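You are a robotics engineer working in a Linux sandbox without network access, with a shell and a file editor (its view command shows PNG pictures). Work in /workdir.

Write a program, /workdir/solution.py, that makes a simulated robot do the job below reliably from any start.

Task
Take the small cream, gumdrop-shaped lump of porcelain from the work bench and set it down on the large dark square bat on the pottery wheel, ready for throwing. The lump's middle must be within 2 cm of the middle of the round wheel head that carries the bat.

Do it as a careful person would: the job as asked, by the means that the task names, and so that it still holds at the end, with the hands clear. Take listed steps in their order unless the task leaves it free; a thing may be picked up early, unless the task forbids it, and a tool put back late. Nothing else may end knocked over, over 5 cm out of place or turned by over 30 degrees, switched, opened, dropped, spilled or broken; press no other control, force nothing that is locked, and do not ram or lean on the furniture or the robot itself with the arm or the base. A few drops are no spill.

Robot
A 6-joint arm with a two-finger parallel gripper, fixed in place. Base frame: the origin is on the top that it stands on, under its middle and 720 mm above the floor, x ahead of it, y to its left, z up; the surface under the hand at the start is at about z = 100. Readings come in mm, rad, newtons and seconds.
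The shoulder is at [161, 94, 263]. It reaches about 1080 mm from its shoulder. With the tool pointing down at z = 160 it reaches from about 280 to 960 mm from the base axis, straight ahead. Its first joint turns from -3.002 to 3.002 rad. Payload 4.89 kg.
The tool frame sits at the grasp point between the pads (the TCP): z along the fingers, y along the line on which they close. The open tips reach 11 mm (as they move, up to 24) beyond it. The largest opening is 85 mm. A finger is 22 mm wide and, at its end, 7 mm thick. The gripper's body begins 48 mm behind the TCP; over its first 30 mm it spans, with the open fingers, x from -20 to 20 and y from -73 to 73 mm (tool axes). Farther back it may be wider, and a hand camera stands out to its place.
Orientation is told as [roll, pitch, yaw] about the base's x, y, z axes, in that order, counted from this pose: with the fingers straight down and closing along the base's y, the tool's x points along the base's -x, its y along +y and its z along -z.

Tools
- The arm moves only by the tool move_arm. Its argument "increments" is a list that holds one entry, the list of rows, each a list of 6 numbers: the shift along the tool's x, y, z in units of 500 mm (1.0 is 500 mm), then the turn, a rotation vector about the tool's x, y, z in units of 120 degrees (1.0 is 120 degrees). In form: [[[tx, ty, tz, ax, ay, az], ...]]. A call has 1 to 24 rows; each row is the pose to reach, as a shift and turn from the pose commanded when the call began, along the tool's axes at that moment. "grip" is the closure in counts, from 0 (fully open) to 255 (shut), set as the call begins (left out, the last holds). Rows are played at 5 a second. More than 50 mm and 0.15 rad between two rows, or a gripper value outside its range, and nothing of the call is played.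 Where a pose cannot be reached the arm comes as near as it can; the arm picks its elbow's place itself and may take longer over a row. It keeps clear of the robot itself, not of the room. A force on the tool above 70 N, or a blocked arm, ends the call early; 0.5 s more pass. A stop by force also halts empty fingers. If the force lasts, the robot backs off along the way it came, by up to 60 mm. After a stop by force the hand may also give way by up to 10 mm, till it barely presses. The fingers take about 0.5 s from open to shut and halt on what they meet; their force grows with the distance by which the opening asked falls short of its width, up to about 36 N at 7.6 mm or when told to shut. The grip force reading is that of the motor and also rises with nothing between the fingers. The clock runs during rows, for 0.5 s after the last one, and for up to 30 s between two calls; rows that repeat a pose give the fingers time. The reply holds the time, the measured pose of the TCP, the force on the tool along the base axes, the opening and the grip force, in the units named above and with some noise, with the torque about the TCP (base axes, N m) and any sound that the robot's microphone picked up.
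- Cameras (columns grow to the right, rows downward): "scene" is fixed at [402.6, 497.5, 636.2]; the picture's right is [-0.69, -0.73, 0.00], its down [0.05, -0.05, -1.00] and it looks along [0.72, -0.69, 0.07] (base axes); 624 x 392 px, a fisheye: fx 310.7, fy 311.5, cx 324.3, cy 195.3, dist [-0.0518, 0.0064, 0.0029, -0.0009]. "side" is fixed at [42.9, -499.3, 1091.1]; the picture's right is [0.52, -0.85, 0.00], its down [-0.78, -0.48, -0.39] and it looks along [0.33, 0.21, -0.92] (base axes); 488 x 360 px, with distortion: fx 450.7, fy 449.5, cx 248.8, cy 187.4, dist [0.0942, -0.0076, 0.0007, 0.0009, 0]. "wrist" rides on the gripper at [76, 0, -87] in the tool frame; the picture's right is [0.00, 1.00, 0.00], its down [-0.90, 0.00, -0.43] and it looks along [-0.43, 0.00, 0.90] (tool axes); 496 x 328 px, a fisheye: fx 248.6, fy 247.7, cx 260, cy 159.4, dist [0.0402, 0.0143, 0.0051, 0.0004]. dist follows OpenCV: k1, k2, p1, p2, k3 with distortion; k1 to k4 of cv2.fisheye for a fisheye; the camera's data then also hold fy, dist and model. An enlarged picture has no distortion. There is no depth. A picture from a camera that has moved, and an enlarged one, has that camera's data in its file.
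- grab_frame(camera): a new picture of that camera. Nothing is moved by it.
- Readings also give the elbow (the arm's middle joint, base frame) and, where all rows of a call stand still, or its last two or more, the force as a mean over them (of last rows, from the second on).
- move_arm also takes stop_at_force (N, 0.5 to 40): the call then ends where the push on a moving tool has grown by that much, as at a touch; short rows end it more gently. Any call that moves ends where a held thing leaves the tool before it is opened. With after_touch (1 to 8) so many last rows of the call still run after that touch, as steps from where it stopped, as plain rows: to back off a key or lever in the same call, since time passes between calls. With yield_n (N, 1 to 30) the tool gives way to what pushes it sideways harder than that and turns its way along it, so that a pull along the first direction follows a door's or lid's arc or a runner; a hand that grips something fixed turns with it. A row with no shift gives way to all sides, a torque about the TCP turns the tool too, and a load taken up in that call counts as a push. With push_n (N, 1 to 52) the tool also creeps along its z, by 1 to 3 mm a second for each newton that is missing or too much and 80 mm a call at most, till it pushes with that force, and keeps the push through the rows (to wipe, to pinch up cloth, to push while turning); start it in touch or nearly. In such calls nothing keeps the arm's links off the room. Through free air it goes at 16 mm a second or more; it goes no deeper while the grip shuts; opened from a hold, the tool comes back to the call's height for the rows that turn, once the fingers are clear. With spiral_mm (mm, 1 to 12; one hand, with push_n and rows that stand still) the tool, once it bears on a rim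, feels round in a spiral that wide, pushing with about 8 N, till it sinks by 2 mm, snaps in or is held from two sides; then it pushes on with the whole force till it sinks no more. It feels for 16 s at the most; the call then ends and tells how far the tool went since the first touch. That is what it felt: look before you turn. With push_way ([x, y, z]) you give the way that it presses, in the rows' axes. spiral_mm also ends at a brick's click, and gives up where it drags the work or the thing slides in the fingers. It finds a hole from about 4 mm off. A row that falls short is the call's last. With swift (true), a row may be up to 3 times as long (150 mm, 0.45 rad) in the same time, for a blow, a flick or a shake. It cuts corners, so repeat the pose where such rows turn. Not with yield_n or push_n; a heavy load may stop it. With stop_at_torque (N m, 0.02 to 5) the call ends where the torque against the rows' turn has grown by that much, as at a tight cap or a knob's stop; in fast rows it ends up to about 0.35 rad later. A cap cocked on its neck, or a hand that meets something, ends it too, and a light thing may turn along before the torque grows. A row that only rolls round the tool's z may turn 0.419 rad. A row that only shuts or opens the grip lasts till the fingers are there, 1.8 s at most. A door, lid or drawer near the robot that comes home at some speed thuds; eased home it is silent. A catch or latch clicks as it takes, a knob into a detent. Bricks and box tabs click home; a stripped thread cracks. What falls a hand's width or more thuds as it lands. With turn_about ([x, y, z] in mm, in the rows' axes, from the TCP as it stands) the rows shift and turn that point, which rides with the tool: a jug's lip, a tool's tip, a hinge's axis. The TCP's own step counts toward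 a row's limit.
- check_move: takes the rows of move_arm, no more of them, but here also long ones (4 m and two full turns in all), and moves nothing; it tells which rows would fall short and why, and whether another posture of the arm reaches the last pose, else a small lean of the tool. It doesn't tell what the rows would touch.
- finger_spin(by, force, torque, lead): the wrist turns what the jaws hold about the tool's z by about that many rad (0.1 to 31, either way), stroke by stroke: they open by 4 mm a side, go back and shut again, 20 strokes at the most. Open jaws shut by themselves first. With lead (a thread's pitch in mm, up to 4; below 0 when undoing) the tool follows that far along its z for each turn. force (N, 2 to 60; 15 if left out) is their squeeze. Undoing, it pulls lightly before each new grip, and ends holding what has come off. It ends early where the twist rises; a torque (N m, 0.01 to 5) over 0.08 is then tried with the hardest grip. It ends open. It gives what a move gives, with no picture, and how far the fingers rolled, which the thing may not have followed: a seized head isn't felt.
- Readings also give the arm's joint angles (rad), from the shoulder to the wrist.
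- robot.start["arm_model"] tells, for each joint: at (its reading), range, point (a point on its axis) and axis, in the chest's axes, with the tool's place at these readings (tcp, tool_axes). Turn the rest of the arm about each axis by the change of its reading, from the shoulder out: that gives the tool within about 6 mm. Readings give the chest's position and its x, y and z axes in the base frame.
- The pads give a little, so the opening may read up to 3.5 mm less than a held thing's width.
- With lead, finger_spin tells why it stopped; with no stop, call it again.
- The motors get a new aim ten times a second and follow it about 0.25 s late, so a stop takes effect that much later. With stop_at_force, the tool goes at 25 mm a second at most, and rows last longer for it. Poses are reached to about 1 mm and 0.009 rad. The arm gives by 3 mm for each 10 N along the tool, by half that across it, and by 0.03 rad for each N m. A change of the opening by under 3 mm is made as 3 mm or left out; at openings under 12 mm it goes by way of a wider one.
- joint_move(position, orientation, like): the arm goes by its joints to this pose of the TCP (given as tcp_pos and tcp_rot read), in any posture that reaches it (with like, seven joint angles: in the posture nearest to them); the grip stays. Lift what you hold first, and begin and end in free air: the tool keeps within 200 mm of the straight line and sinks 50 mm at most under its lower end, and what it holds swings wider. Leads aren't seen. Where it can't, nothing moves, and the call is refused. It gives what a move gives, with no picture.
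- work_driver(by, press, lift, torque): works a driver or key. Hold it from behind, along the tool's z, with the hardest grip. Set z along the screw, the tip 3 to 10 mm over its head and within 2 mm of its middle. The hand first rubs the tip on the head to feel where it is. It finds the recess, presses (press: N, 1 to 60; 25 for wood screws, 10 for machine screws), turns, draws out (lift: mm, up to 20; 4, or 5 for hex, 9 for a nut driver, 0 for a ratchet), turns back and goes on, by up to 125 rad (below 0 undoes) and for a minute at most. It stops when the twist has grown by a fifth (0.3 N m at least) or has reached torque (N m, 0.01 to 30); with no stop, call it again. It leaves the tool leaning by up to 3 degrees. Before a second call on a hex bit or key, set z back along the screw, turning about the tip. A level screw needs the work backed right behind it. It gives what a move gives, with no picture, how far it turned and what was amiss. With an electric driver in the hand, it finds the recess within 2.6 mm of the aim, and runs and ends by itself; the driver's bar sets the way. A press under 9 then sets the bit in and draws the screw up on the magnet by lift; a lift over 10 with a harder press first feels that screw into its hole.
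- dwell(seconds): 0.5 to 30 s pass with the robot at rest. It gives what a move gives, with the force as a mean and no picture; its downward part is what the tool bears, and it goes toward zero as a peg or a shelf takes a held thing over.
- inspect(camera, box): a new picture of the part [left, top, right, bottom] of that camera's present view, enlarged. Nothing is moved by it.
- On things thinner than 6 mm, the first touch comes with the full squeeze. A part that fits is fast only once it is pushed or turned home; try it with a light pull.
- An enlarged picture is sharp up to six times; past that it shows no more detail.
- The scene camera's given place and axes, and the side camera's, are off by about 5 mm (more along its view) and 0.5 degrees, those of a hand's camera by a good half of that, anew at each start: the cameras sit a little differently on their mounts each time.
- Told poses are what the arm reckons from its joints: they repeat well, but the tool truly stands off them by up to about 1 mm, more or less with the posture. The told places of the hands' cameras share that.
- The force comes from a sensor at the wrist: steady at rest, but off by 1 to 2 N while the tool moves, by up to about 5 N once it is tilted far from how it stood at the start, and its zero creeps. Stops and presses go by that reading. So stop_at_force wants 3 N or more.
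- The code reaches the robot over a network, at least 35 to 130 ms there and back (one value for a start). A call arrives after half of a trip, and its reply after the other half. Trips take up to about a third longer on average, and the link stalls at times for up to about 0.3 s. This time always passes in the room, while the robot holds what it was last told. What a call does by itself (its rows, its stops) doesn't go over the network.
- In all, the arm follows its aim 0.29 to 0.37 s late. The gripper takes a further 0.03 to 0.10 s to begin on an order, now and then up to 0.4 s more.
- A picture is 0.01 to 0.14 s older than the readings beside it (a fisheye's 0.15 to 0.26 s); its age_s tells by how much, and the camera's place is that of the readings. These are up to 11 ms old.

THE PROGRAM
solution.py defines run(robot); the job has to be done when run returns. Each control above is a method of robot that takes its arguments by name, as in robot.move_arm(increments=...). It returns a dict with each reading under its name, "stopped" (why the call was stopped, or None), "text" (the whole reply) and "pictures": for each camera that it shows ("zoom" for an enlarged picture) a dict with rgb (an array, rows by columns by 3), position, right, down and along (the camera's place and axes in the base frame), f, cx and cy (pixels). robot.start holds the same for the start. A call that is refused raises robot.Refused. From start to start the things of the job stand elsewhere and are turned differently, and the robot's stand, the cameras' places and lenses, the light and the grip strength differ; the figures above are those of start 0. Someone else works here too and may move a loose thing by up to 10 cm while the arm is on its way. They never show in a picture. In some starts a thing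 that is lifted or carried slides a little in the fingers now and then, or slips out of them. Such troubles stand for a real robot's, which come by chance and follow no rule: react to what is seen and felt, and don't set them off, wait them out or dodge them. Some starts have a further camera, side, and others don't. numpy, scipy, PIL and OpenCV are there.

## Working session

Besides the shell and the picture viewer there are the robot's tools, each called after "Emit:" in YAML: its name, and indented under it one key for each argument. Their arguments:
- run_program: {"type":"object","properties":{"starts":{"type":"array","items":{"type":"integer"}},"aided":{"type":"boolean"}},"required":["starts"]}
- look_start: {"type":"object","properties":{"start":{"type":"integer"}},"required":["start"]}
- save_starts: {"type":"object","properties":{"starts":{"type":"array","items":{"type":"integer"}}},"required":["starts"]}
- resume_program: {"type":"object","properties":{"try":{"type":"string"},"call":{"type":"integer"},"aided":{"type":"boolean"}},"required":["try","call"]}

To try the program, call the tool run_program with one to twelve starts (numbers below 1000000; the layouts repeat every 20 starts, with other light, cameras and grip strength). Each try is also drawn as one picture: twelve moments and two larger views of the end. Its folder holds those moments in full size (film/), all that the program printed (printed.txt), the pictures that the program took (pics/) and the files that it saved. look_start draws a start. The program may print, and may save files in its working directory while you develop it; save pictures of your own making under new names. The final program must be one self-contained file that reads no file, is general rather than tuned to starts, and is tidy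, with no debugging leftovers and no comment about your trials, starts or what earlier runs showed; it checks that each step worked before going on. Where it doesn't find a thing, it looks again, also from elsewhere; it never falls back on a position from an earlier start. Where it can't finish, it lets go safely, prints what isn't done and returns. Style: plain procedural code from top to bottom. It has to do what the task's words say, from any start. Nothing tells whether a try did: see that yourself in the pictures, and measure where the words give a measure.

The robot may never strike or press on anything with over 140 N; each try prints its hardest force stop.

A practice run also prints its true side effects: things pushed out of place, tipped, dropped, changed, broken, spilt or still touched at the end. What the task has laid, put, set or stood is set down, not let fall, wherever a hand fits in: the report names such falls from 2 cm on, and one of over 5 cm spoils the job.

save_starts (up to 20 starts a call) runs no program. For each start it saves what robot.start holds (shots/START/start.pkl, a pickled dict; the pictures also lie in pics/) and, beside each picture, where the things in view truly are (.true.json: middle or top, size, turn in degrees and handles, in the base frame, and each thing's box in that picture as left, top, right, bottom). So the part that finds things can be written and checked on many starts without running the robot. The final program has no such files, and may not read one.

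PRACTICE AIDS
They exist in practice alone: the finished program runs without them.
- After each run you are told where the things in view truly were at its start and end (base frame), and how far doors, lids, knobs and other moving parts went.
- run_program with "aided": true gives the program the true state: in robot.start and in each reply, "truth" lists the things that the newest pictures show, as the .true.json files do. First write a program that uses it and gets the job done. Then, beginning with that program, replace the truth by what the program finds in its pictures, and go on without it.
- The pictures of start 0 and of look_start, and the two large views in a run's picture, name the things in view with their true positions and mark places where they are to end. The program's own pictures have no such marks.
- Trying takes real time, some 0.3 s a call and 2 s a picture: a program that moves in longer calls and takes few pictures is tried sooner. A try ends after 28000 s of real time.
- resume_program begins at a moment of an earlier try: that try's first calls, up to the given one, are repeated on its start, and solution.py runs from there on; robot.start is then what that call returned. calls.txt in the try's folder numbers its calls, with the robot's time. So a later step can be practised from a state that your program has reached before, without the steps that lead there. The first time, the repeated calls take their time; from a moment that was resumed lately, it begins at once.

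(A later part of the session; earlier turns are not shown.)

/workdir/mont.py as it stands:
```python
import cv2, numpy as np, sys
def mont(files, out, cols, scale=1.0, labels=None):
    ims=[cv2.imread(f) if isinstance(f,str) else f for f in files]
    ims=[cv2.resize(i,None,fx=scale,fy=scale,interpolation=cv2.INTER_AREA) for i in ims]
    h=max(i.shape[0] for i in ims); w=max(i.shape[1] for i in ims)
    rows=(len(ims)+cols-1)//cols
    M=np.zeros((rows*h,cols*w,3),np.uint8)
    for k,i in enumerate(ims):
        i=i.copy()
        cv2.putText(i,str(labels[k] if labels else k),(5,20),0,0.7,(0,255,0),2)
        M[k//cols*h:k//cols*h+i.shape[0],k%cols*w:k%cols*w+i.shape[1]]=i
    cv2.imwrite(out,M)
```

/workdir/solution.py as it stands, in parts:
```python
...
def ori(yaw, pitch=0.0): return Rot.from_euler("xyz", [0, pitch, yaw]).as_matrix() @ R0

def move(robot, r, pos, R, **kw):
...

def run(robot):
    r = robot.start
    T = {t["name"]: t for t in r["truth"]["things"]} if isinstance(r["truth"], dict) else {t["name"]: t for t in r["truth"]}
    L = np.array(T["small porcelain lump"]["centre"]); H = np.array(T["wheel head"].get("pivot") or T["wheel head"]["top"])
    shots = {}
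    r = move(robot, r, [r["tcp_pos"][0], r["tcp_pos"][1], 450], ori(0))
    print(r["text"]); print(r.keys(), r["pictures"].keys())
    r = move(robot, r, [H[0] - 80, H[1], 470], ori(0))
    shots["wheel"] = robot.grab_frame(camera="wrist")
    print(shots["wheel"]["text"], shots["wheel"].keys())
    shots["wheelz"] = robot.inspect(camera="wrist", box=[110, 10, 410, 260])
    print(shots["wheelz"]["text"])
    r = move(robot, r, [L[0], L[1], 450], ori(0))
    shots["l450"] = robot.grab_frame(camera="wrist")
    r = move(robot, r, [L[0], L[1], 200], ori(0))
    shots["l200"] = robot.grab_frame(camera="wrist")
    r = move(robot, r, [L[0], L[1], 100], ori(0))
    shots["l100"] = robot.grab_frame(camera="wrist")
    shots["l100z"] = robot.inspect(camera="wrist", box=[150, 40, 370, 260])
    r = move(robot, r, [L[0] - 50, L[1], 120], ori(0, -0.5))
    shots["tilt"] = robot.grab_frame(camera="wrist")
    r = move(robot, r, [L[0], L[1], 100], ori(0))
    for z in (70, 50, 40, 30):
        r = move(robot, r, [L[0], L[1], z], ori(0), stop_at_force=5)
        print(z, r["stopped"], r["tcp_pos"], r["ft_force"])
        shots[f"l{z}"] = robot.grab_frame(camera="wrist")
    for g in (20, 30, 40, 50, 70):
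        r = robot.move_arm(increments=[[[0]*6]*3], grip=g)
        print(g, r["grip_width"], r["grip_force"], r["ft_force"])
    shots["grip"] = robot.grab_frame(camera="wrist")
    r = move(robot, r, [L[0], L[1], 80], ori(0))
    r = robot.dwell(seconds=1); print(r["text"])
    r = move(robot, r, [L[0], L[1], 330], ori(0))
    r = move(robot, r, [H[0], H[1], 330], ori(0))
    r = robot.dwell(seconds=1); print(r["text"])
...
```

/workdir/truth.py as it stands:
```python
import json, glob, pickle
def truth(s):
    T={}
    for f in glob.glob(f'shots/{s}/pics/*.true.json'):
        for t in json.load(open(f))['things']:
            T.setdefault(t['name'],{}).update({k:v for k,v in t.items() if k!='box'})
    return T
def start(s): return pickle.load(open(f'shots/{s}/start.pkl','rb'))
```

View /workdir/v/a.png

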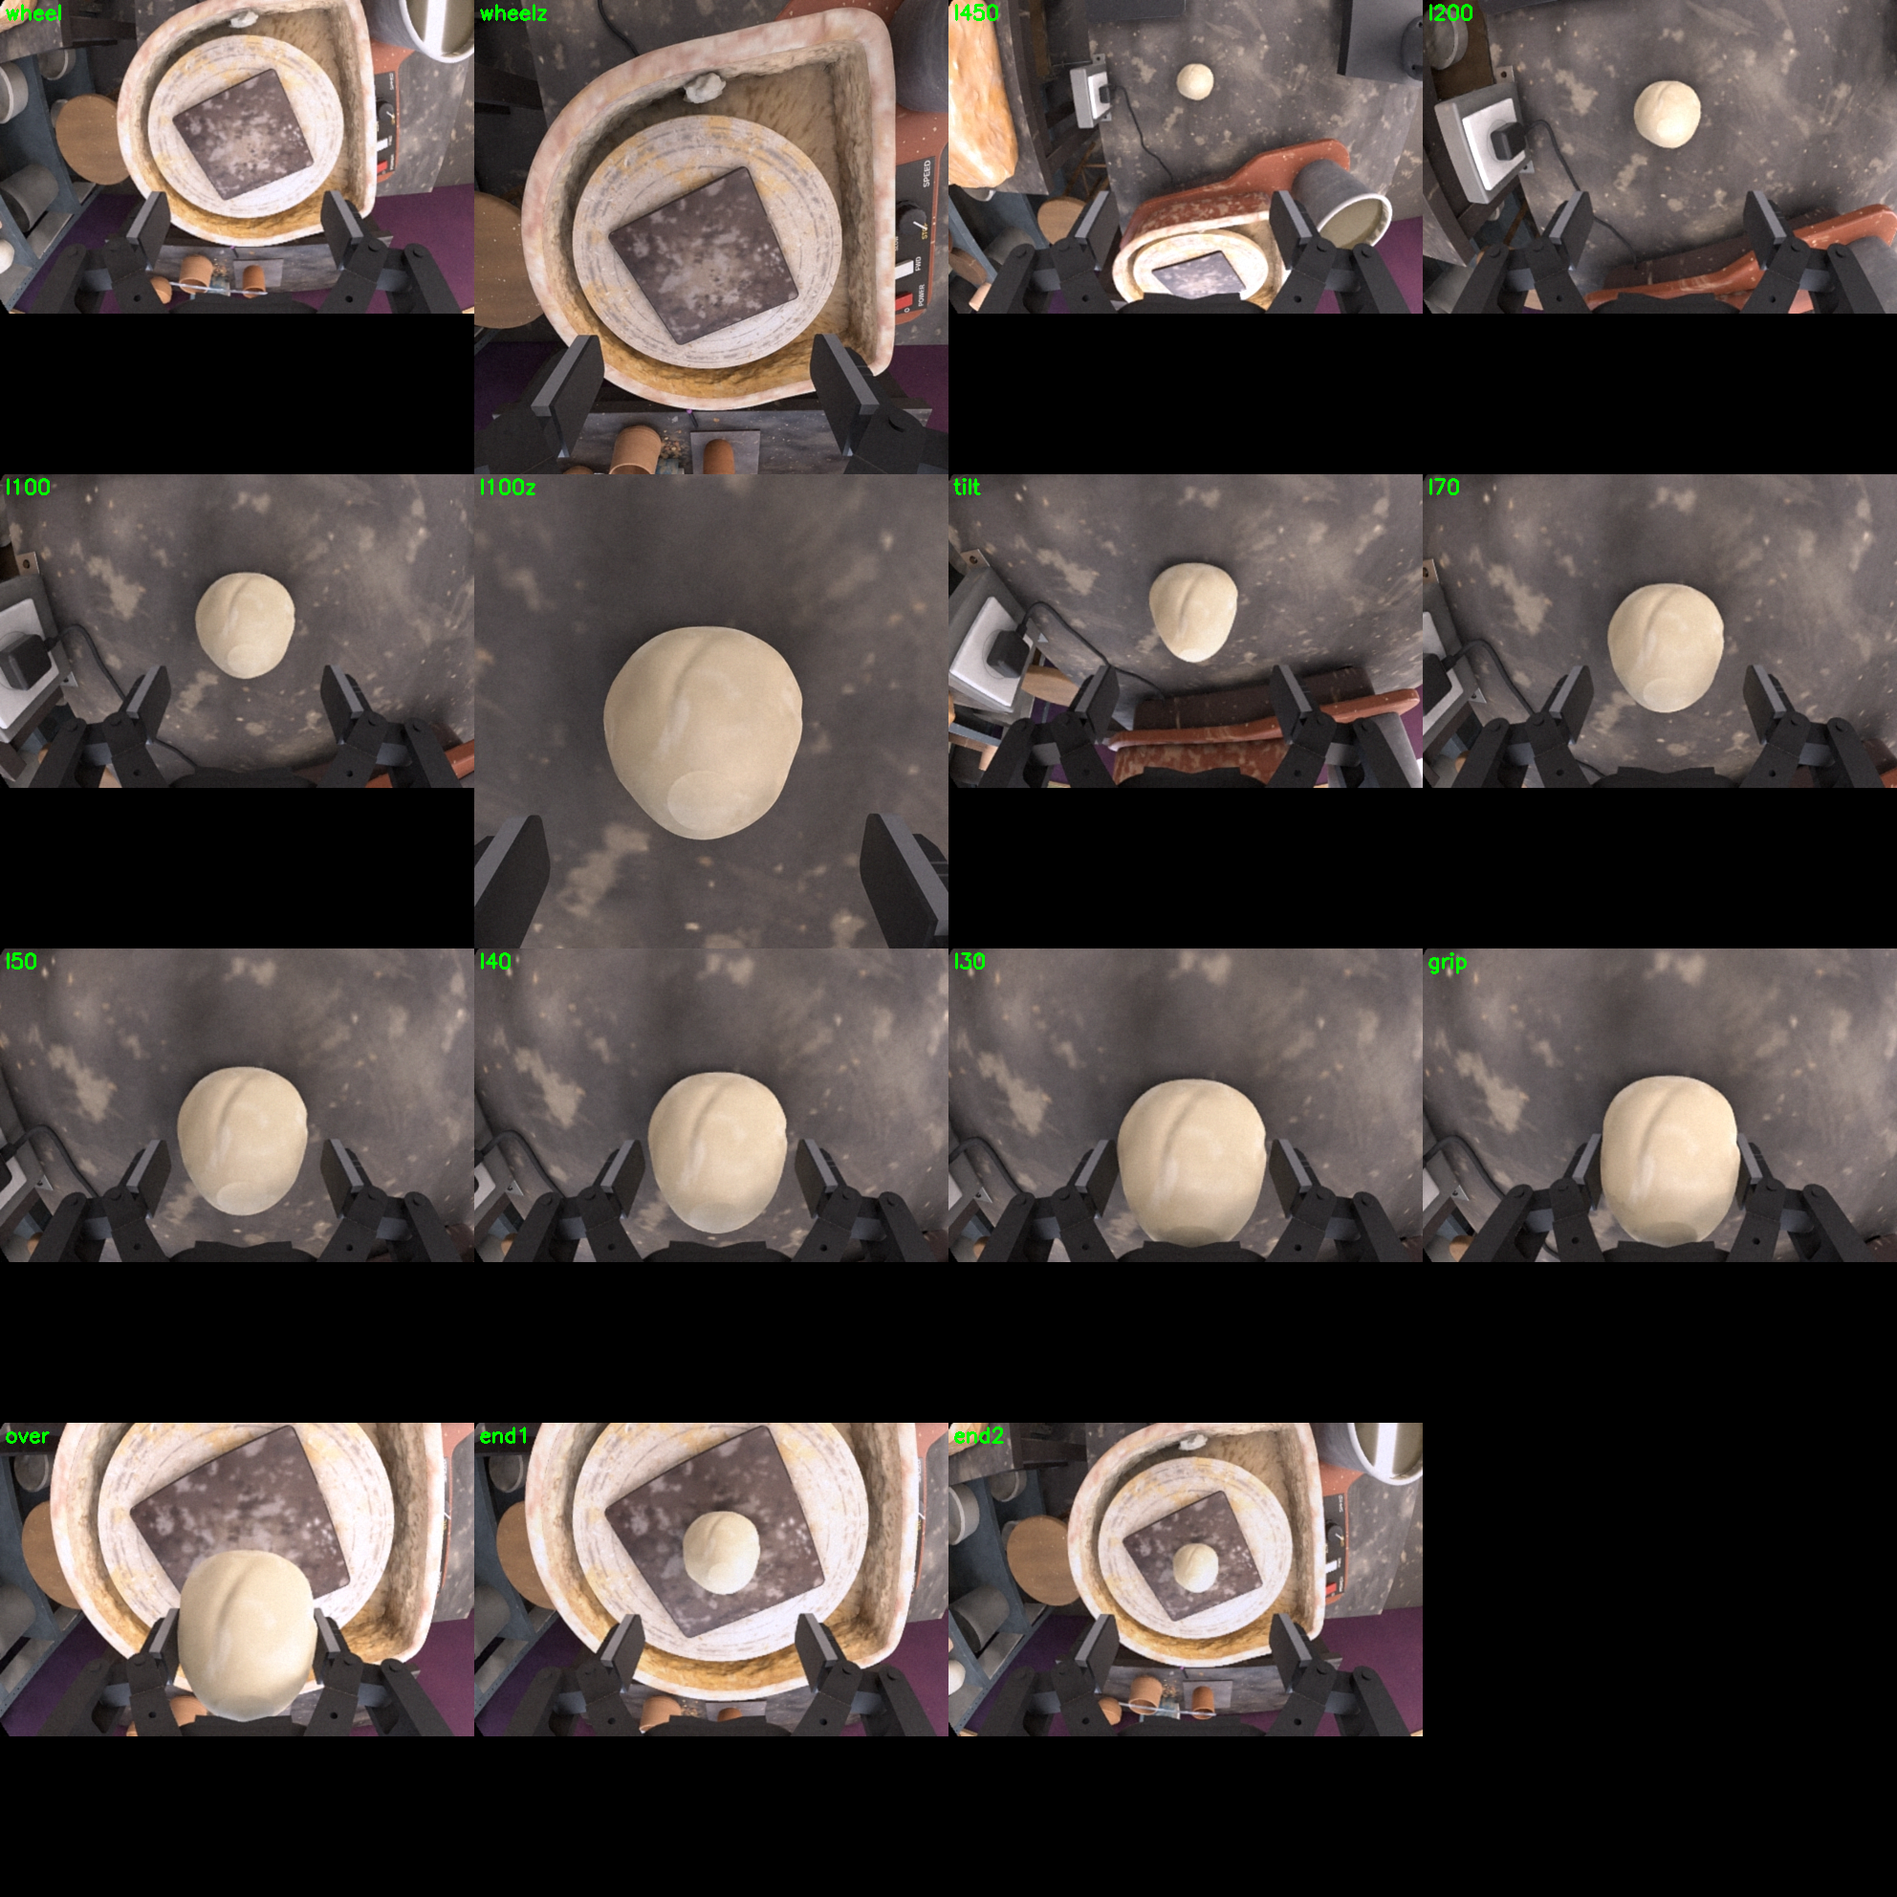

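```bash
cd /workdir; cat > geo.py <<'E'
import cv2, numpy as np, json, pickle
def intrinsics(pic):
    K = np.array([[pic["f"], 0, pic["cx"]], [0, pic.get("fy", pic["f"]), pic["cy"]], [0, 0, 1]], float)
    return K, np.array(pic.get("dist", np.zeros(5)), float), np.array([pic["right"], pic["down"], pic["along"]], float)
def rays(pic, px):
    K, dist, axes = intrinsics(pic)
    px = np.asarray(px, float).reshape(-1, 1, 2)
    und = cv2.fisheye.undistortPoints if pic.get("model") == "fisheye" else cv2.undistortPoints
    xy = und(px, K, dist).reshape(-1, 2)
    d = np.c_[xy, np.ones(len(xy))] @ axes
    return d / np.linalg.norm(d, axis=1, keepdims=True)
def project(pic, pts):
    K, dist, axes = intrinsics(pic)
    c = ((np.asarray(pts, float).reshape(-1, 3) - pic["position"]) @ axes.T).reshape(-1, 1, 3)
    pr = cv2.fisheye.projectPoints if pic.get("model") == "fisheye" else cv2.projectPoints
    return pr(c, np.zeros(3), np.zeros(3), K, dist)[0].reshape(-1, 2)
def load(png):
    p=json.load(open(png[:-4]+'.json'))
    for k in ('position','right','down','along'): p[k]=np.array(p[k],float)
    p['rgb']=cv2.imread(png)[...,::-1].copy()
    return p
def rect(pic,c,z,half,n=400):
    g=np.linspace(-half,half,n); X,Y=np.meshgrid(c[0]+g,c[1]-g)
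    px=project(pic,np.c_[X.ravel(),Y.ravel(),np.full(X.size,z)]).reshape(n,n,2).astype(np.float32)
    return cv2.remap(pic['rgb'],px[...,0],px[...,1],cv2.INTER_CUBIC)[...,::-1].copy()
def facing(pic,c,half,n=300):
    d=np.array(c,float)-pic['position']; d/=np.linalg.norm(d); u=np.cross(d,[0,0,1]); u/=np.linalg.norm(u); v=np.cross(d,u)
    g=np.linspace(-half,half,n); A,B=np.meshgrid(g,g)
    px=project(pic,np.array(c)+A.reshape(-1,1)*u+B.reshape(-1,1)*v).reshape(n,n,2).astype(np.float32)
    return cv2.remap(pic['rgb'],px[...,0],px[...,1],cv2.INTER_CUBIC)[...,::-1].copy(), np.degrees(np.arcsin(-d[2]))
E
python3 -c "
from geo import *; from truth import *; from mont import *
S=pickle.load(open('runs/004_start0/shots.pkl','rb'))
ims=[];lab=[]
a=rect(S['wheelz']['pictures']['zoom'],[660,-509],173,300,600)
for r in (160,170,180): cv2.circle(a,(300,300),r,(0,255,0),1)
b=rect(start(11)['pictures']['side'],[411,-420],0,600,600)
cv2.imwrite('v/a.png',np.hstack([a,b]))
for s in (3,5,6,7,17,16,4):
    im,e=facing(start(s)['pictures']['scene'],truth(s)['small porcelain lump']['centre'],60,240); ims.append(im); lab.append(f'{s} {e:.0f}')
for k in ('l450','l200','tilt'):
    im,e=facing(S[k]['pictures']['wrist'],[191,-520,30],60,240); ims.append(im); lab.append(f'{k} {e:.0f}')
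mont(ims,'v/b.png',5,1,lab)
cv2.imwrite('v/a.png',np.vstack([cv2.imread('v/a.png'),cv2.imread('v/b.png')]))
print(truth(12))
"
```

```text
{'small porcelain lump': {'name': 'small porcelain lump', 'centre': [241.0, -520.0, 30.0], 'corners': [[265.0, -553.0, 17.0], [274.0, -497.0, 17.0], [217.0, -487.0, 17.0], [209.0, -543.0, 17.0]], 'top_z': 73.0}, 'wheel head': {'name': 'wheel head', 'top': [711.0, -509.0, 173.0], 'size': [220.0, 220.0], 'yaw': 180.0}, 'pottery wheel plug': {'name': 'pottery wheel plug', 'centre': [250.0, -713.0, 70.0], 'size': [36.0, 40.0, 43.0], 'yaw': -180.0, 'tilt': 90, 'foot_top_z': [50.0, 90.0]}, 'clay scale tare button': {'name': 'clay scale tare button', 'centre': [-37.0, -564.0, 19.0], 'handles': [[-37.0, -564.0, 21.0]], 'moves': 'slides', 'axis': [0.0, 0.0, -1.0], 'now': -0.0, 'shut_open': [0.0, 2.0]}, 'clay scale': {'name': 'clay scale', 'centre': [18.0, -650.0, 9.0], 'size': [170.0, 220.0, 18.0], 'yaw': 180.0, 'tilt': 0, 'foot_top_z': [0.0, 18.0]}, 'bisque beaker': {'name': 'bisque beaker', 'centre': [-132.0, -480.0, 45.0], 'size': [78.0, 78.0, 91.0], 'yaw': 180.0, 'tilt': 0, 'foot_top_z': [0.0, 91.0]}}
```

View /workdir/v/a.png

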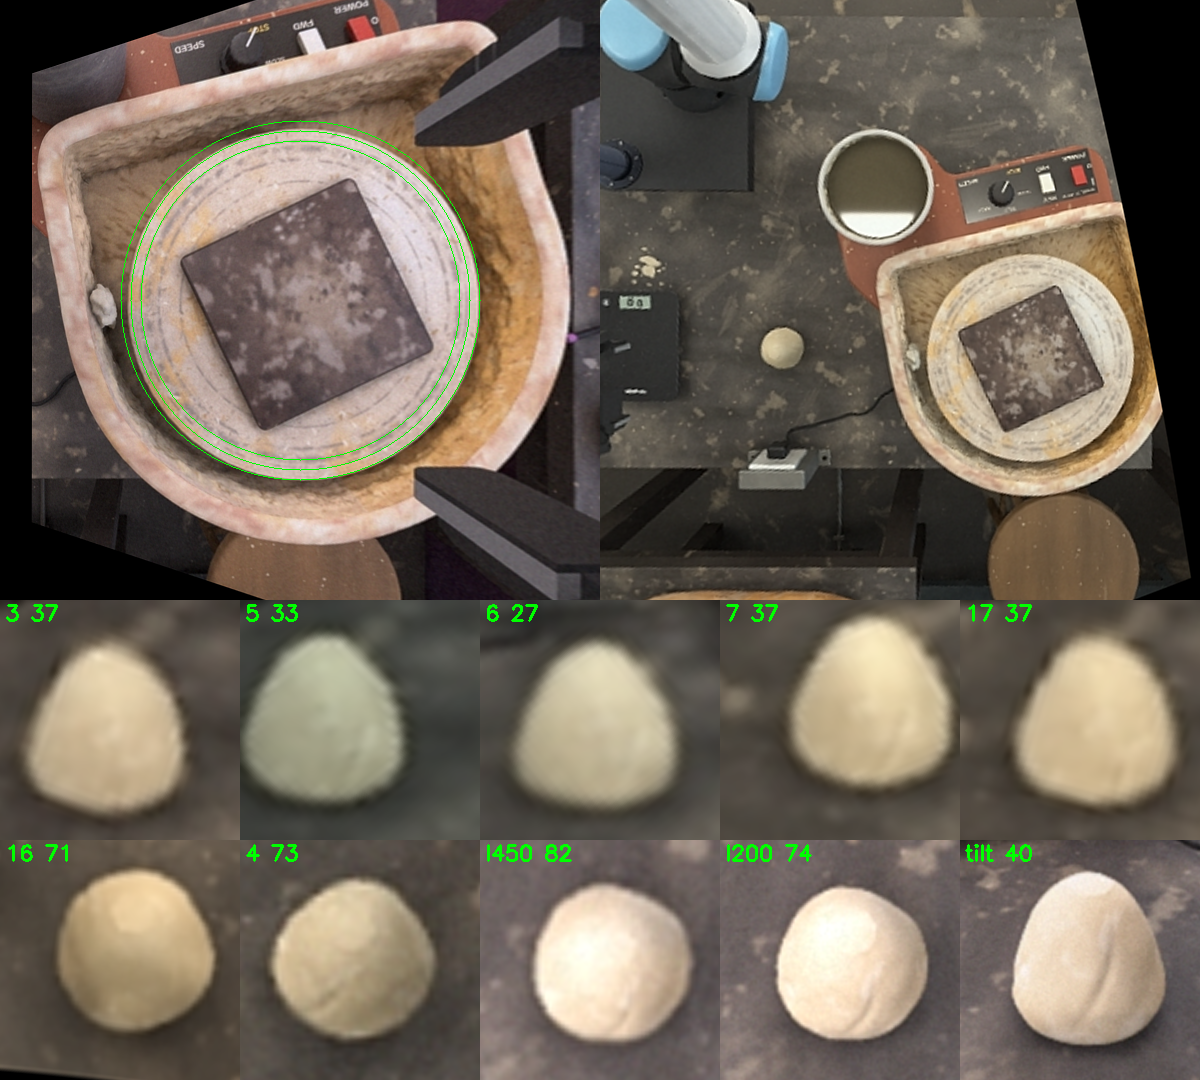

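```bash
cd /workdir; python3 - <<'E'
src=open('solution.py').read()
head=src[:src.index('def run(robot)')]
open('solution.py','w').write(head+'''
def run(robot):
    r = robot.start
    T = {t["name"]: t for t in r["truth"]["things"]} if isinstance(r["truth"], dict) else {t["name"]: t for t in r["truth"]}
    H = np.array(T["wheel head"].get("pivot") or T["wheel head"]["top"])
    L = np.array([round((H[0] - 470) / 50 - 3.82) * 50 + 191, -520, 30.0])
    shots = {}
    def shot(k):
        shots[k] = robot.grab_frame(camera="wrist")["pictures"]["wrist"]
    r = move(robot, r, [r["tcp_pos"][0], r["tcp_pos"][1], 470], ori(0))
    az = np.arctan2(H[1], H[0]); u = np.array([np.cos(az), np.sin(az), 0]); v = np.array([-u[1], u[0], 0])
    for k, s in (("w1", 70), ("w2", -70)):
        r = move(robot, r, H - 60 * u + s * v + [0, 0, 290], ori(az)); shot(k)
    r = move(robot, r, [L[0], L[1], 450], ori(0)); shot("l450")
    r = move(robot, r, [L[0], L[1], 250], ori(0)); shot("l250")
    for y in (0, -90, -180):
        r = move(robot, r, [L[0], L[1], 150], ori(np.radians(y))); shot(f"l150_{y}")
    for y in (-180, -90, 0):
        r = move(robot, r, [L[0], L[1], 105], ori(np.radians(y))); shot(f"l105_{y}")
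    r = move(robot, r, [L[0] - 50, L[1], 120], ori(0, -0.5)); shot("tilt")
    r = move(robot, r, [L[0], L[1], 300], ori(0))
    B = L + [-373, 40, 0]
    r = move(robot, r, [B[0] + 200, B[1], 400], ori(-np.pi / 2)); shot("b400")
    r = move(robot, r, [B[0] + 60, B[1] - 20, 250], ori(-np.pi * 0.95)); shot("b250")
    r = move(robot, r, [B[0] + 20, B[1] - 20, 170], ori(-np.pi * 0.95)); shot("b170")
    pickle.dump((L, H, shots), open("shots.pkl", "wb"))
''')
E
```

```text
(no output)
```

Emit:
run_program:
  starts: [2,5,8,15,18]
  aided: true

```text
start 2: the program ran to its end; ended at 39 s after 30 calls; force stops 0; side effects: none; picture: runs/005_start2/film.png
truly, at the start (base frame, mm): small porcelain lump middle [241.0, -520.0, 30.0]; wheel head top [711.0, -509.0, 173.0], turned 180.0 degrees; water pail middle [458.0, -228.0, 187.0], turned -180.0 degrees; wheel speed knob middle [665.0, -222.0, 116.0], turned to 0.0 degrees (shut 0.0, open 200.0); wheel direction switch middle [747.0, -203.0, 108.0], turned to 14.0 degrees (shut 14.0, open -14.0); wheel power switch middle [806.0, -188.0, 108.0], turned to 14.0 degrees (shut 14.0, open -14.0)
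truly, at the end (base frame, mm): small porcelain lump middle [241.0, -520.0, 30.0]; wheel head top [711.0, -509.0, 173.0], turned 180.0 degrees; bisque beaker middle [-133.0, -480.0, 45.0], turned 180.0 degrees; clay scale tare button middle [-38.0, -564.0, 19.0], slid to -0.0 (shut 0.0, open 2.0); clay scale middle [17.0, -650.0, 9.0], turned 180.0 degrees; pottery wheel plug middle [250.0, -713.0, 70.0], turned -180.0 degrees; wooden rib middle [-49.0, -173.0, 4.0], turned -168.0 degrees
truly, parts that move: wheel speed knob turns from 0 (shut) to 200 (open) degrees: 0 at the start, 0 to 0 on the way, 0 at the end; wheel direction switch turns from 14 (shut) to -14 (open) degrees: 14 at the start, 14 to 14 on the way, 14 at the end; wheel power switch turns from 14 (shut) to -14 (open) degrees: 14 at the start, 14 to 14 on the way, 14 at the end; wheel head turns from 0 (shut) to 360 (open) degrees: -0 at the start, -0 to -0 on the way, -0 at the end; clay scale tare button slides from 0 (shut) to 2 (open) mm: -0 at the start, -0 to -0 on the way, -0 at the end

start 5: the program ran to its end; ended at 37 s after 30 calls; force stops 0; side effects: none; picture: runs/005_start5/film.png
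truly, at the start (base frame, mm): small porcelain lump middle [241.0, -520.0, 30.0]; wheel head top [710.0, -509.0, 173.0], turned 180.0 degrees; water pail middle [458.0, -229.0, 187.0], turned 180.0 degrees; wheel speed knob middle [665.0, -222.0, 116.0], turned to 0.0 degrees (shut 0.0, open 200.0); wheel direction switch middle [747.0, -203.0, 108.0], turned to 14.0 degrees (shut 14.0, open -14.0)
truly, at the end (base frame, mm): small porcelain lump middle [241.0, -520.0, 30.0]; wheel head top [710.0, -509.0, 173.0], turned 180.0 degrees; clay scale middle [-50.0, -496.0, 9.0], turned 180.0 degrees; clay scale tare button middle [-105.0, -410.0, 19.0], slid to -0.0 (shut 0.0, open 2.0); bisque beaker middle [-200.0, -326.0, 45.0], turned 180.0 degrees; pottery wheel plug middle [250.0, -713.0, 70.0], turned 180.0 degrees; wooden rib middle [-49.0, -173.0, 4.0], turned -168.0 degrees
truly, parts that move: wheel speed knob turns from 0 (shut) to 200 (open) degrees: 0 at the start, 0 to 0 on the way, 0 at the end; wheel direction switch turns from 14 (shut) to -14 (open) degrees: 14 at the start, 14 to 14 on the way, 14 at the end; wheel head turns from 0 (shut) to 360 (open) degrees: -0 at the start, -0 to -0 on the way, -0 at the end; wheel power switch turns from 14 (shut) to -14 (open) degrees: 14 at the start, 14 to 14 on the way, 14 at the end; clay scale tare button slides from 0 (shut) to 2 (open) mm: -0 at the start, -0 to -0 on the way, -0 at the end

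start 8: the program ran to its end; ended at 37 s after 30 calls; force stops 0; side effects: none; picture: runs/005_start8/film.png
truly, at the start (base frame, mm): small porcelain lump middle [241.0, -520.0, 30.0]; wheel head top [711.0, -509.0, 173.0], turned 180.0 degrees; water pail middle [458.0, -228.0, 187.0], turned -180.0 degrees
truly, at the end (base frame, mm): small porcelain lump middle [241.0, -520.0, 30.0]; wheel head top [711.0, -509.0, 173.0], turned 180.0 degrees; bisque beaker middle [-89.0, -480.0, 45.0], turned 180.0 degrees; clay scale tare button middle [6.0, -564.0, 19.0], slid to -0.0 (shut 0.0, open 2.0); clay scale middle [61.0, -650.0, 9.0], turned 180.0 degrees; pottery wheel plug middle [250.0, -713.0, 70.0], turned -180.0 degrees; wooden rib middle [-49.0, -173.0, 4.0], turned -168.0 degrees
truly, parts that move: wheel head turns from 0 (shut) to 360 (open) degrees: -0 at the start, -0 to -0 on the way, -0 at the end; wheel speed knob turns from 0 (shut) to 200 (open) degrees: 0 at the start, 0 to 0 on the way, 0 at the end; wheel direction switch turns from 14 (shut) to -14 (open) degrees: 14 at the start, 14 to 14 on the way, 14 at the end; wheel power switch turns from 14 (shut) to -14 (open) degrees: 14 at the start, 14 to 14 on the way, 14 at the end; clay scale tare button slides from 0 (shut) to 2 (open) mm: -0 at the start, -0 to -0 on the way, -0 at the end

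start 15: the program ran to its end; ended at 37 s after 30 calls; force stops 0; side effects: none; picture: runs/005_start15/film.png
truly, at the start (base frame, mm): small porcelain lump middle [241.0, -520.0, 30.0]; wheel head top [711.0, -509.0, 173.0], turned 180.0 degrees; water pail middle [458.0, -228.0, 187.0], turned -180.0 degrees; wheel speed knob middle [665.0, -222.0, 116.0], turned to 0.0 degrees (shut 0.0, open 200.0); wheel direction switch middle [747.0, -203.0, 108.0], turned to 14.0 degrees (shut 14.0, open -14.0); square bat middle [711.0, -509.0, 178.0], turned -154.0 degrees
truly, at the end (base frame, mm): small porcelain lump middle [241.0, -520.0, 30.0]; wheel head top [711.0, -509.0, 173.0], turned 180.0 degrees; clay scale middle [-50.0, -501.0, 9.0], turned 180.0 degrees; clay scale tare button middle [-105.0, -415.0, 19.0], slid to -0.0 (shut 0.0, open 2.0); bisque beaker middle [-200.0, -331.0, 45.0], turned 180.0 degrees; pottery wheel plug middle [250.0, -713.0, 70.0], turned -180.0 degrees; wooden rib middle [-49.0, -173.0, 4.0], turned -168.0 degrees
truly, parts that move: wheel speed knob turns from 0 (shut) to 200 (open) degrees: 0 at the start, 0 to 0 on the way, 0 at the end; wheel direction switch turns from 14 (shut) to -14 (open) degrees: 14 at the start, 14 to 14 on the way, 14 at the end; wheel head turns from 0 (shut) to 360 (open) degrees: -0 at the start, -0 to -0 on the way, -0 at the end; wheel power switch turns from 14 (shut) to -14 (open) degrees: 14 at the start, 14 to 14 on the way, 14 at the end; clay scale tare button slides from 0 (shut) to 2 (open) mm: -0 at the start, -0 to -0 on the way, -0 at the end

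start 18: the program ran to its end; ended at 42 s after 30 calls; force stops 0; side effects: none; picture: runs/005_start18/film.png
truly, at the start (base frame, mm): small porcelain lump middle [241.0, -520.0, 30.0]; wheel head top [711.0, -509.0, 173.0], turned 180.0 degrees; bisque beaker middle [-60.0, -480.0, 45.0], turned 180.0 degrees; clay scale tare button middle [35.0, -564.0, 19.0], slid to -0.0 (shut 0.0, open 2.0); clay scale middle [90.0, -650.0, 9.0], turned 180.0 degrees; pottery wheel plug middle [250.0, -713.0, 70.0], turned -180.0 degrees
truly, at the end (base frame, mm): small porcelain lump middle [241.0, -520.0, 30.0]; wheel head top [711.0, -509.0, 173.0], turned 180.0 degrees; bisque beaker middle [-60.0, -480.0, 45.0], turned 180.0 degrees; clay scale tare button middle [35.0, -564.0, 19.0], slid to -0.0 (shut 0.0, open 2.0); clay scale middle [90.0, -650.0, 9.0], turned 180.0 degrees; pottery wheel plug middle [250.0, -713.0, 70.0], turned -180.0 degrees; wooden rib middle [-49.0, -173.0, 4.0], turned -168.0 degrees
truly, parts that move: clay scale tare button slides from 0 (shut) to 2 (open) mm: -0 at the start, -0 to -0 on the way, -0 at the end; wheel head turns from 0 (shut) to 360 (open) degrees: -0 at the start, -0 to -0 on the way, -0 at the end; wheel speed knob turns from 0 (shut) to 200 (open) degrees: 0 at the start, 0 to 0 on the way, 0 at the end; wheel direction switch turns from 14 (shut) to -14 (open) degrees: 14 at the start, 14 to 14 on the way, 14 at the end; wheel power switch turns from 14 (shut) to -14 (open) degrees: 14 at the start, 14 to 14 on the way, 14 at the end
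```

```bash
cd /workdir; python3 -c "
import pickle
from mont import *
ims=[];lab=[]
for s in (2,8,15,18):
    L,H,S=pickle.load(open(f'runs/005_start{s}/shots.pkl','rb'))
    for k in ('w1','l150_-180','b400','b250','b170'):
        ims.append(S[k]['rgb'][...,::-1].copy());lab.append(f'{s} {k}')
mont(ims,'v/a.png',5,0.75,lab)
"
```

```text
(no output)
```

View /workdir/v/a.png

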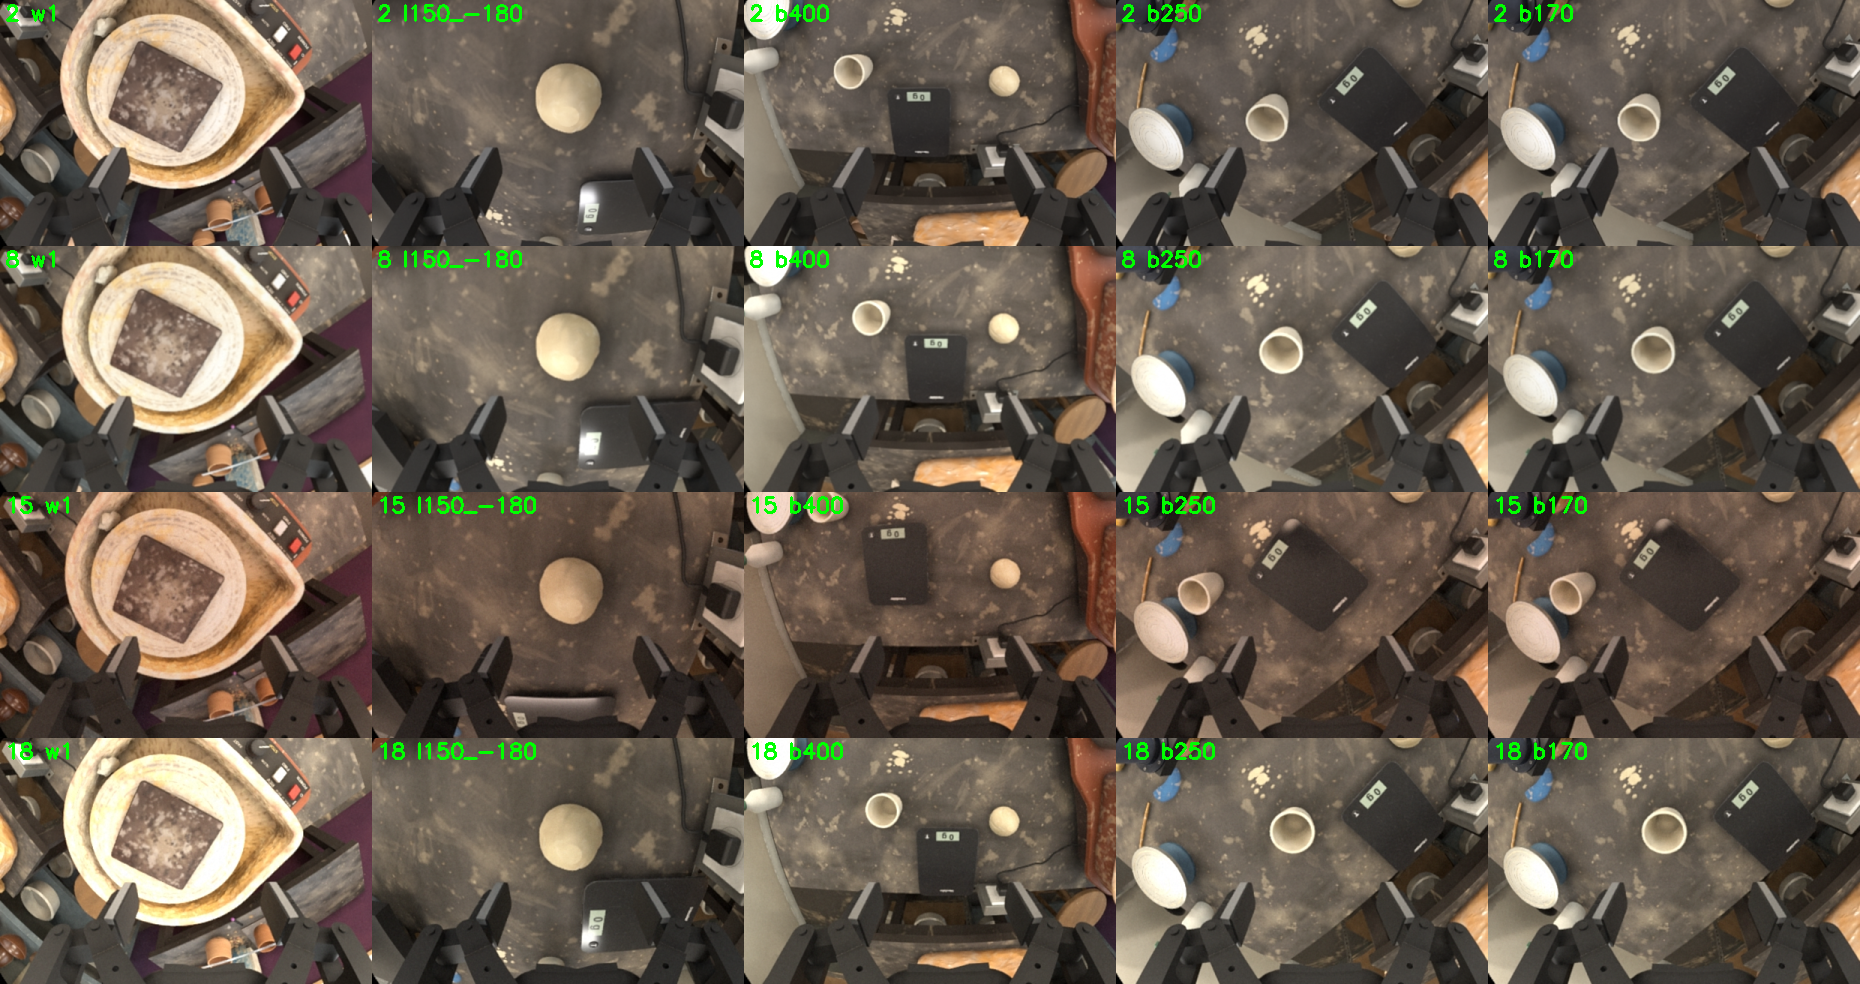

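```bash
cd /workdir; tail -n 7 runs/005_start2/calls.txt | cut -c1-400; python3 -c "
import pickle
L,H,S=pickle.load(open('runs/005_start2/shots.pkl','rb'))
print(L,H)
for k,p in S.items(): print(k,p['position'],p['right'],p['age_s'])
"
```

```text
24 31.4 s move_arm
25 34.9 s move_arm
26 35.0 s grab_frame
27 37.3 s move_arm
28 37.4 s grab_frame
29 38.5 s move_arm
30 38.6 s grab_frame
[ 241. -520.   30.] [ 711. -509.  173.]
w1 [ 640.6 -374.   550.1] [0.5829 0.8126 0.0037] 0.187
w2 [ 560.6 -487.4  550.5] [ 0.5823  0.813  -0.0016] 0.208
l450 [ 164.  -520.2  536.4] [-7.0e-04  1.0e+00 -3.5e-03] 0.206
l250 [ 164.3 -520.9  337. ] [-0.      1.      0.0011] 0.194
l150_0 [ 165.  -520.8  237. ] [-3.e-04  1.e+00  9.e-04] 0.192
l150_-90 [ 240.8 -444.3  236.5] [1.     0.0016 0.0022] 0.18
l150_-180 [ 318.4 -520.2  236.9] [-0.     -1.     -0.0014] 0.203
l105_-180 [ 317.2 -520.4  192.2] [ 4.0e-04 -1.0e+00  3.1e-03] 0.2
l105_-90 [ 241.1 -443.8  191.4] [1.0e+00 7.0e-04 1.3e-03] 0.199
l105_0 [ 165.4 -521.   192.4] [-2.1e-03  1.0e+00  5.0e-04] 0.188
tilt [  82.6 -520.9  160.3] [0.0023 1.     0.002 ] 0.185
b400 [  67.3 -404.7  486.7] [1.     0.0023 0.0086] 0.182
b250 [  40.  -444.   393.3] [ 0.638  -0.7701  0.0022] 0.18
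b170 [  40.1 -443.9  393.4] [ 0.6389 -0.7693  0.0022] 0.191
```

```bash
cd /workdir; cat > per.py <<'E'
import cv2
import numpy as np
from scipy.ndimage import gaussian_filter1d, map_coordinates, median_filter
from scipy.optimize import least_squares
from geo import rays, project

LUMP_PROFILE = np.array([[0, 33], [5, 37.5], [10, 39.5], [17, 40], [25, 39], [35, 36], [45, 32], [55, 26], [65, 19], [73, 11]], float)
LUMP_MIDDLE = 30.0
BAT_SIDE = 190.0
UP = np.array([0.0, 0.0, 1.0])
ANGLES = np.linspace(0, 2 * np.pi, 60, endpoint=False)
SPOKES = np.c_[np.cos(ANGLES), np.sin(ANGLES)]

def unit(v): return v / np.linalg.norm(v, axis=-1, keepdims=True)

def grey(pic):
    return cv2.GaussianBlur(pic["rgb"][..., :2].mean(axis=2).astype(np.float32), (0, 0), 0.8)

def sample(image, px):
    return map_coordinates(image, [px[..., 1], px[..., 0]], order=1, cval=np.nan)

def convex_outlines(image, dark):
    found = []
    for level in range(50, 250, 8):
        mask = cv2.morphologyEx(((image > level) != dark).astype(np.uint8), cv2.MORPH_OPEN, np.ones((3, 3), np.uint8))
        for contour in cv2.findContours(mask, cv2.RETR_LIST, cv2.CHAIN_APPROX_SIMPLE)[0]:
            area = cv2.contourArea(contour, True)
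            if area > -100:
                continue
            x, y, w, h = cv2.boundingRect(contour)
            hull = cv2.convexHull(contour)
            if min(x, y, image.shape[1] - x - w, image.shape[0] - y - h) > 0 and -area > 0.9 * cv2.contourArea(hull):
                found.append(hull[:, 0].astype(np.float32))
    return found

def lump_reach(normals, axis=UP, prof=None):
    prof = LUMP_PROFILE if prof is None else prof
    along = normals @ axis
    across = np.sqrt(np.clip(1 - along ** 2, 0, 1))
    return (np.outer(along, prof[:, 0] - LUMP_MIDDLE) + np.outer(across, prof[:, 1])).max(axis=1)

def snap_outline(image, hull):
    middle = np.array(cv2.minAreaRect(hull)[0])
    normals = unit((np.roll(hull, -1, axis=0) - hull)[:, ::-1] * [1, -1])
    radii = 1 / (SPOKES @ normals.T / ((hull - middle) * normals).sum(axis=1)).max(axis=1)
    steps = (radii[:, None] + np.linspace(-1, 1, 41) * (0.15 * radii.mean() + 2))
    slope = gaussian_filter1d(np.nan_to_num(sample(image, middle + steps[..., None] * SPOKES[:, None])), 1.5, axis=1, order=1, mode="nearest")
    radii = median_filter(steps[np.arange(len(steps)), slope.argmin(axis=1)], 5, mode="wrap")
    return middle, radii[:, None] * SPOKES

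def tangent_planes(pic, outline):
    edge = rays(pic, outline)
    sight = unit(edge.mean(axis=0))
    across = unit(np.cross(sight, pic["right"]))
    ways = SPOKES @ np.array([across, np.cross(sight, across)])
    spread = (ways @ (edge / (edge @ sight)[:, None]).T).max(axis=1)
    return unit(ways - spread[:, None] * sight)

def lump_sightings(pic):
    image = grey(pic)
    out = []; done = []
    for hull in convex_outlines(image, dark=False):
        (cx, cy), size, _ = cv2.minAreaRect(hull)
        if min(size) < 0.6 * max(size) or any(np.abs(np.array([cx, cy, max(size)]) - d).max() < 0.06 * max(size) + 1 for d in done):
            continue
        done.append(np.array([cx, cy, max(size)]))
        middle, spokes = snap_outline(image, hull)
        normals = tangent_planes(pic, middle + spokes)
        offset = np.linalg.lstsq(normals, -lump_reach(normals), rcond=None)[0]
        misfit = np.sqrt(np.mean((normals @ offset + lump_reach(normals)) ** 2))
        scale = np.arange(0.1, 0.9, 0.05)
        px = middle + scale[:, None, None] * spokes
        inside = sample(image, px)
        hollow = np.nanmean(np.maximum.accumulate(inside[::-1], axis=0)[::-1] - inside) / np.nanmedian(inside)
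        outside = np.nanmedian(sample(image, middle + 1.25 * spokes))
        rgb = np.array([np.nanmedian(sample(pic["rgb"][..., k].astype(np.float32), px)) for k in range(3)])
        rough = np.nanmean(np.abs(np.diff(inside[::2], axis=0))) / np.nanmedian(inside)
        out.append(dict(place=pic["position"] + offset, normals=normals, pic=pic, misfit=misfit, hollow=hollow, contrast=outside / np.nanmedian(inside), rgb=rgb, rough=rough, px=middle, outline=middle + spokes, dist=np.linalg.norm(offset)))
    return out
E
cat > data.py <<'E'
import pickle, glob, numpy as np
from truth import *
def allpics():
    out=[]
    for d in sorted(glob.glob('shots/*'), key=lambda s:int(s.split('/')[1])):
        s=int(d.split('/')[1]); T=truth(s)
        for c,p in start(s)['pictures'].items():
            out.append((f'{s}{c}',p,np.array(T['small porcelain lump']['centre']),np.array(T['wheel head']['top'])))
    for d in sorted(glob.glob('runs/005_start*')):
        L,H,S=pickle.load(open(d+'/shots.pkl','rb'))
        for k,p in S.items(): out.append((d.split('start')[1]+'_'+k,p,L,H))
    return out
E
cat > t1.py <<'E'
from per import *; from data import *; import time
pos=[];neg=[];t=time.time()
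D=allpics()
for n,p,L,H in D:
    px=project(p,L)[0]; h,w=p['rgb'].shape[:2]
    S=lump_sightings(p); got=[]
    for s in S:
        f=[s['misfit'],s['hollow'],s['contrast'],s['rough'],1-s['rgb'][2]/s['rgb'][0],1-s['rgb'][1]/s['rgb'][0],s['place'][2],s['dist']]
        e=np.linalg.norm(s['place']-L)
        if e<0.1*s['dist']+5 and np.linalg.norm(s['px']-px)<15: got.append((n,f))
        elif np.linalg.norm(s['px']-px)>20: neg.append((n,f,s['place']))
        elif s['misfit']<2 and s['contrast']<0.75: print('near',n,np.round(f,2))
    if got: pos.append(min(got,key=lambda g:g[1][0]))
    elif 15<px[0]<w-15 and 15<px[1]<h-15: print('missed',n,px.round())
print((time.time()-t)/len(D))
P=np.array([f for n,f in pos]); np.set_printoptions(precision=3,suppress=True,linewidth=150)
print(len(P),'misfit hollow contrast rough blue green z dist'); print(np.percentile(P,[0,2,10,50,90,98,100],axis=0))
for n,f,pl in neg:
    if f[0]<2.6 and f[1]<0.06 and f[2]<0.8 and -120<f[6]<300: print(n,np.array(f),pl.round())
E
python3 t1.py
```

```text
near 7side [ 1.03000e+00  0.00000e+00  5.10000e-01  2.00000e-02  2.80000e-01
  1.00000e-01 -1.85840e+02  1.34683e+03]
near 15side [ 1.54000e+00  0.00000e+00  6.90000e-01  2.00000e-02  2.20000e-01
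  6.00000e-02 -3.10160e+02  1.43748e+03]
missed 23wrist [42. 16.]
near 29side [ 1.96000e+00  0.00000e+00  7.00000e-01  2.00000e-02  3.20000e-01
  1.30000e-01 -3.10960e+02  1.45216e+03]
near 1001side [ 1.61000e+00  0.00000e+00  7.30000e-01  2.00000e-02  2.80000e-01
  1.00000e-01 -4.52970e+02  1.92138e+03]
near 50006side [ 1.33000e+00  0.00000e+00  3.70000e-01  2.00000e-02  2.80000e-01
  1.00000e-01 -1.82380e+02  1.33816e+03]
0.033540645398591695
133 misfit hollow contrast rough blue green z dist
[[   0.308    0.       0.335    0.004    0.094    0.001  -40.283  169.077]
 [   0.383    0.       0.337    0.008    0.147    0.002   12.175  174.223]
 [   0.459    0.       0.349    0.017    0.218    0.057   26.419  182.108]
 [   0.63     0.003    0.37     0.026    0.278    0.1     34.441  638.49 ]
 [   0.912    0.018    0.414    0.035    0.328    0.135   44.587 1296.026]
 [   2.303    0.037    0.433    0.038    0.398    0.202   48.288 1462.076]
 [   5.751    0.046    0.442    0.04     0.404    0.206   55.252 1563.574]]
3scene [   1.923    0.       0.536    0.015    0.106    0.036   39.269 1501.064] [-482. -455.   39.]
3scene [   1.6      0.       0.535    0.015    0.104    0.036   20.262 1540.409] [-507. -480.   20.]
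14scene [  2.36    0.049   0.7     0.028   0.2     0.115 274.473 807.884] [1004. -506.  274.]
17scene [   2.054    0.       0.514    0.013    0.121    0.031   31.843 1540.457] [-520. -477.   32.]
17scene [   1.931    0.       0.523    0.013    0.121    0.032   24.526 1556.382] [-530. -486.   25.]
29scene [   1.59     0.       0.395    0.015    0.096    0.023   51.34  1409.062] [-494. -463.   51.]
29scene [   1.686    0.       0.392    0.015    0.096    0.023   52.016 1407.533] [-494. -462.   52.]
29scene [   1.86     0.       0.41     0.015    0.093    0.021   23.174 1466.071] [-524. -503.   23.]
50005scene [   2.518    0.       0.509    0.012    0.033   -0.039    7.778 1735.597] [-565. -563.    8.]
50005scene [   1.695    0.       0.508    0.013    0.03    -0.039   -6.807 1769.906] [-585. -586.   -7.]
50005scene [   1.877    0.       0.51     0.013    0.031   -0.039  -10.614 1779.082] [-590. -593.  -11.]
2_l450 [   2.191    0.       0.724    0.01     0.162    0.063  -74.33  1271.196] [  941. -1320.   -74.]
5_b250 [  2.508   0.005   0.498   0.009   0.046  -0.    -86.509 882.409] [-700. -397.  -87.]
8_b250 [  2.521   0.001   0.49    0.009   0.094   0.021 -24.068 786.697] [-625. -398.  -24.]
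8_b170 [  2.187   0.004   0.486   0.01    0.097   0.027 -29.351 798.534] [-636. -398.  -29.]
```

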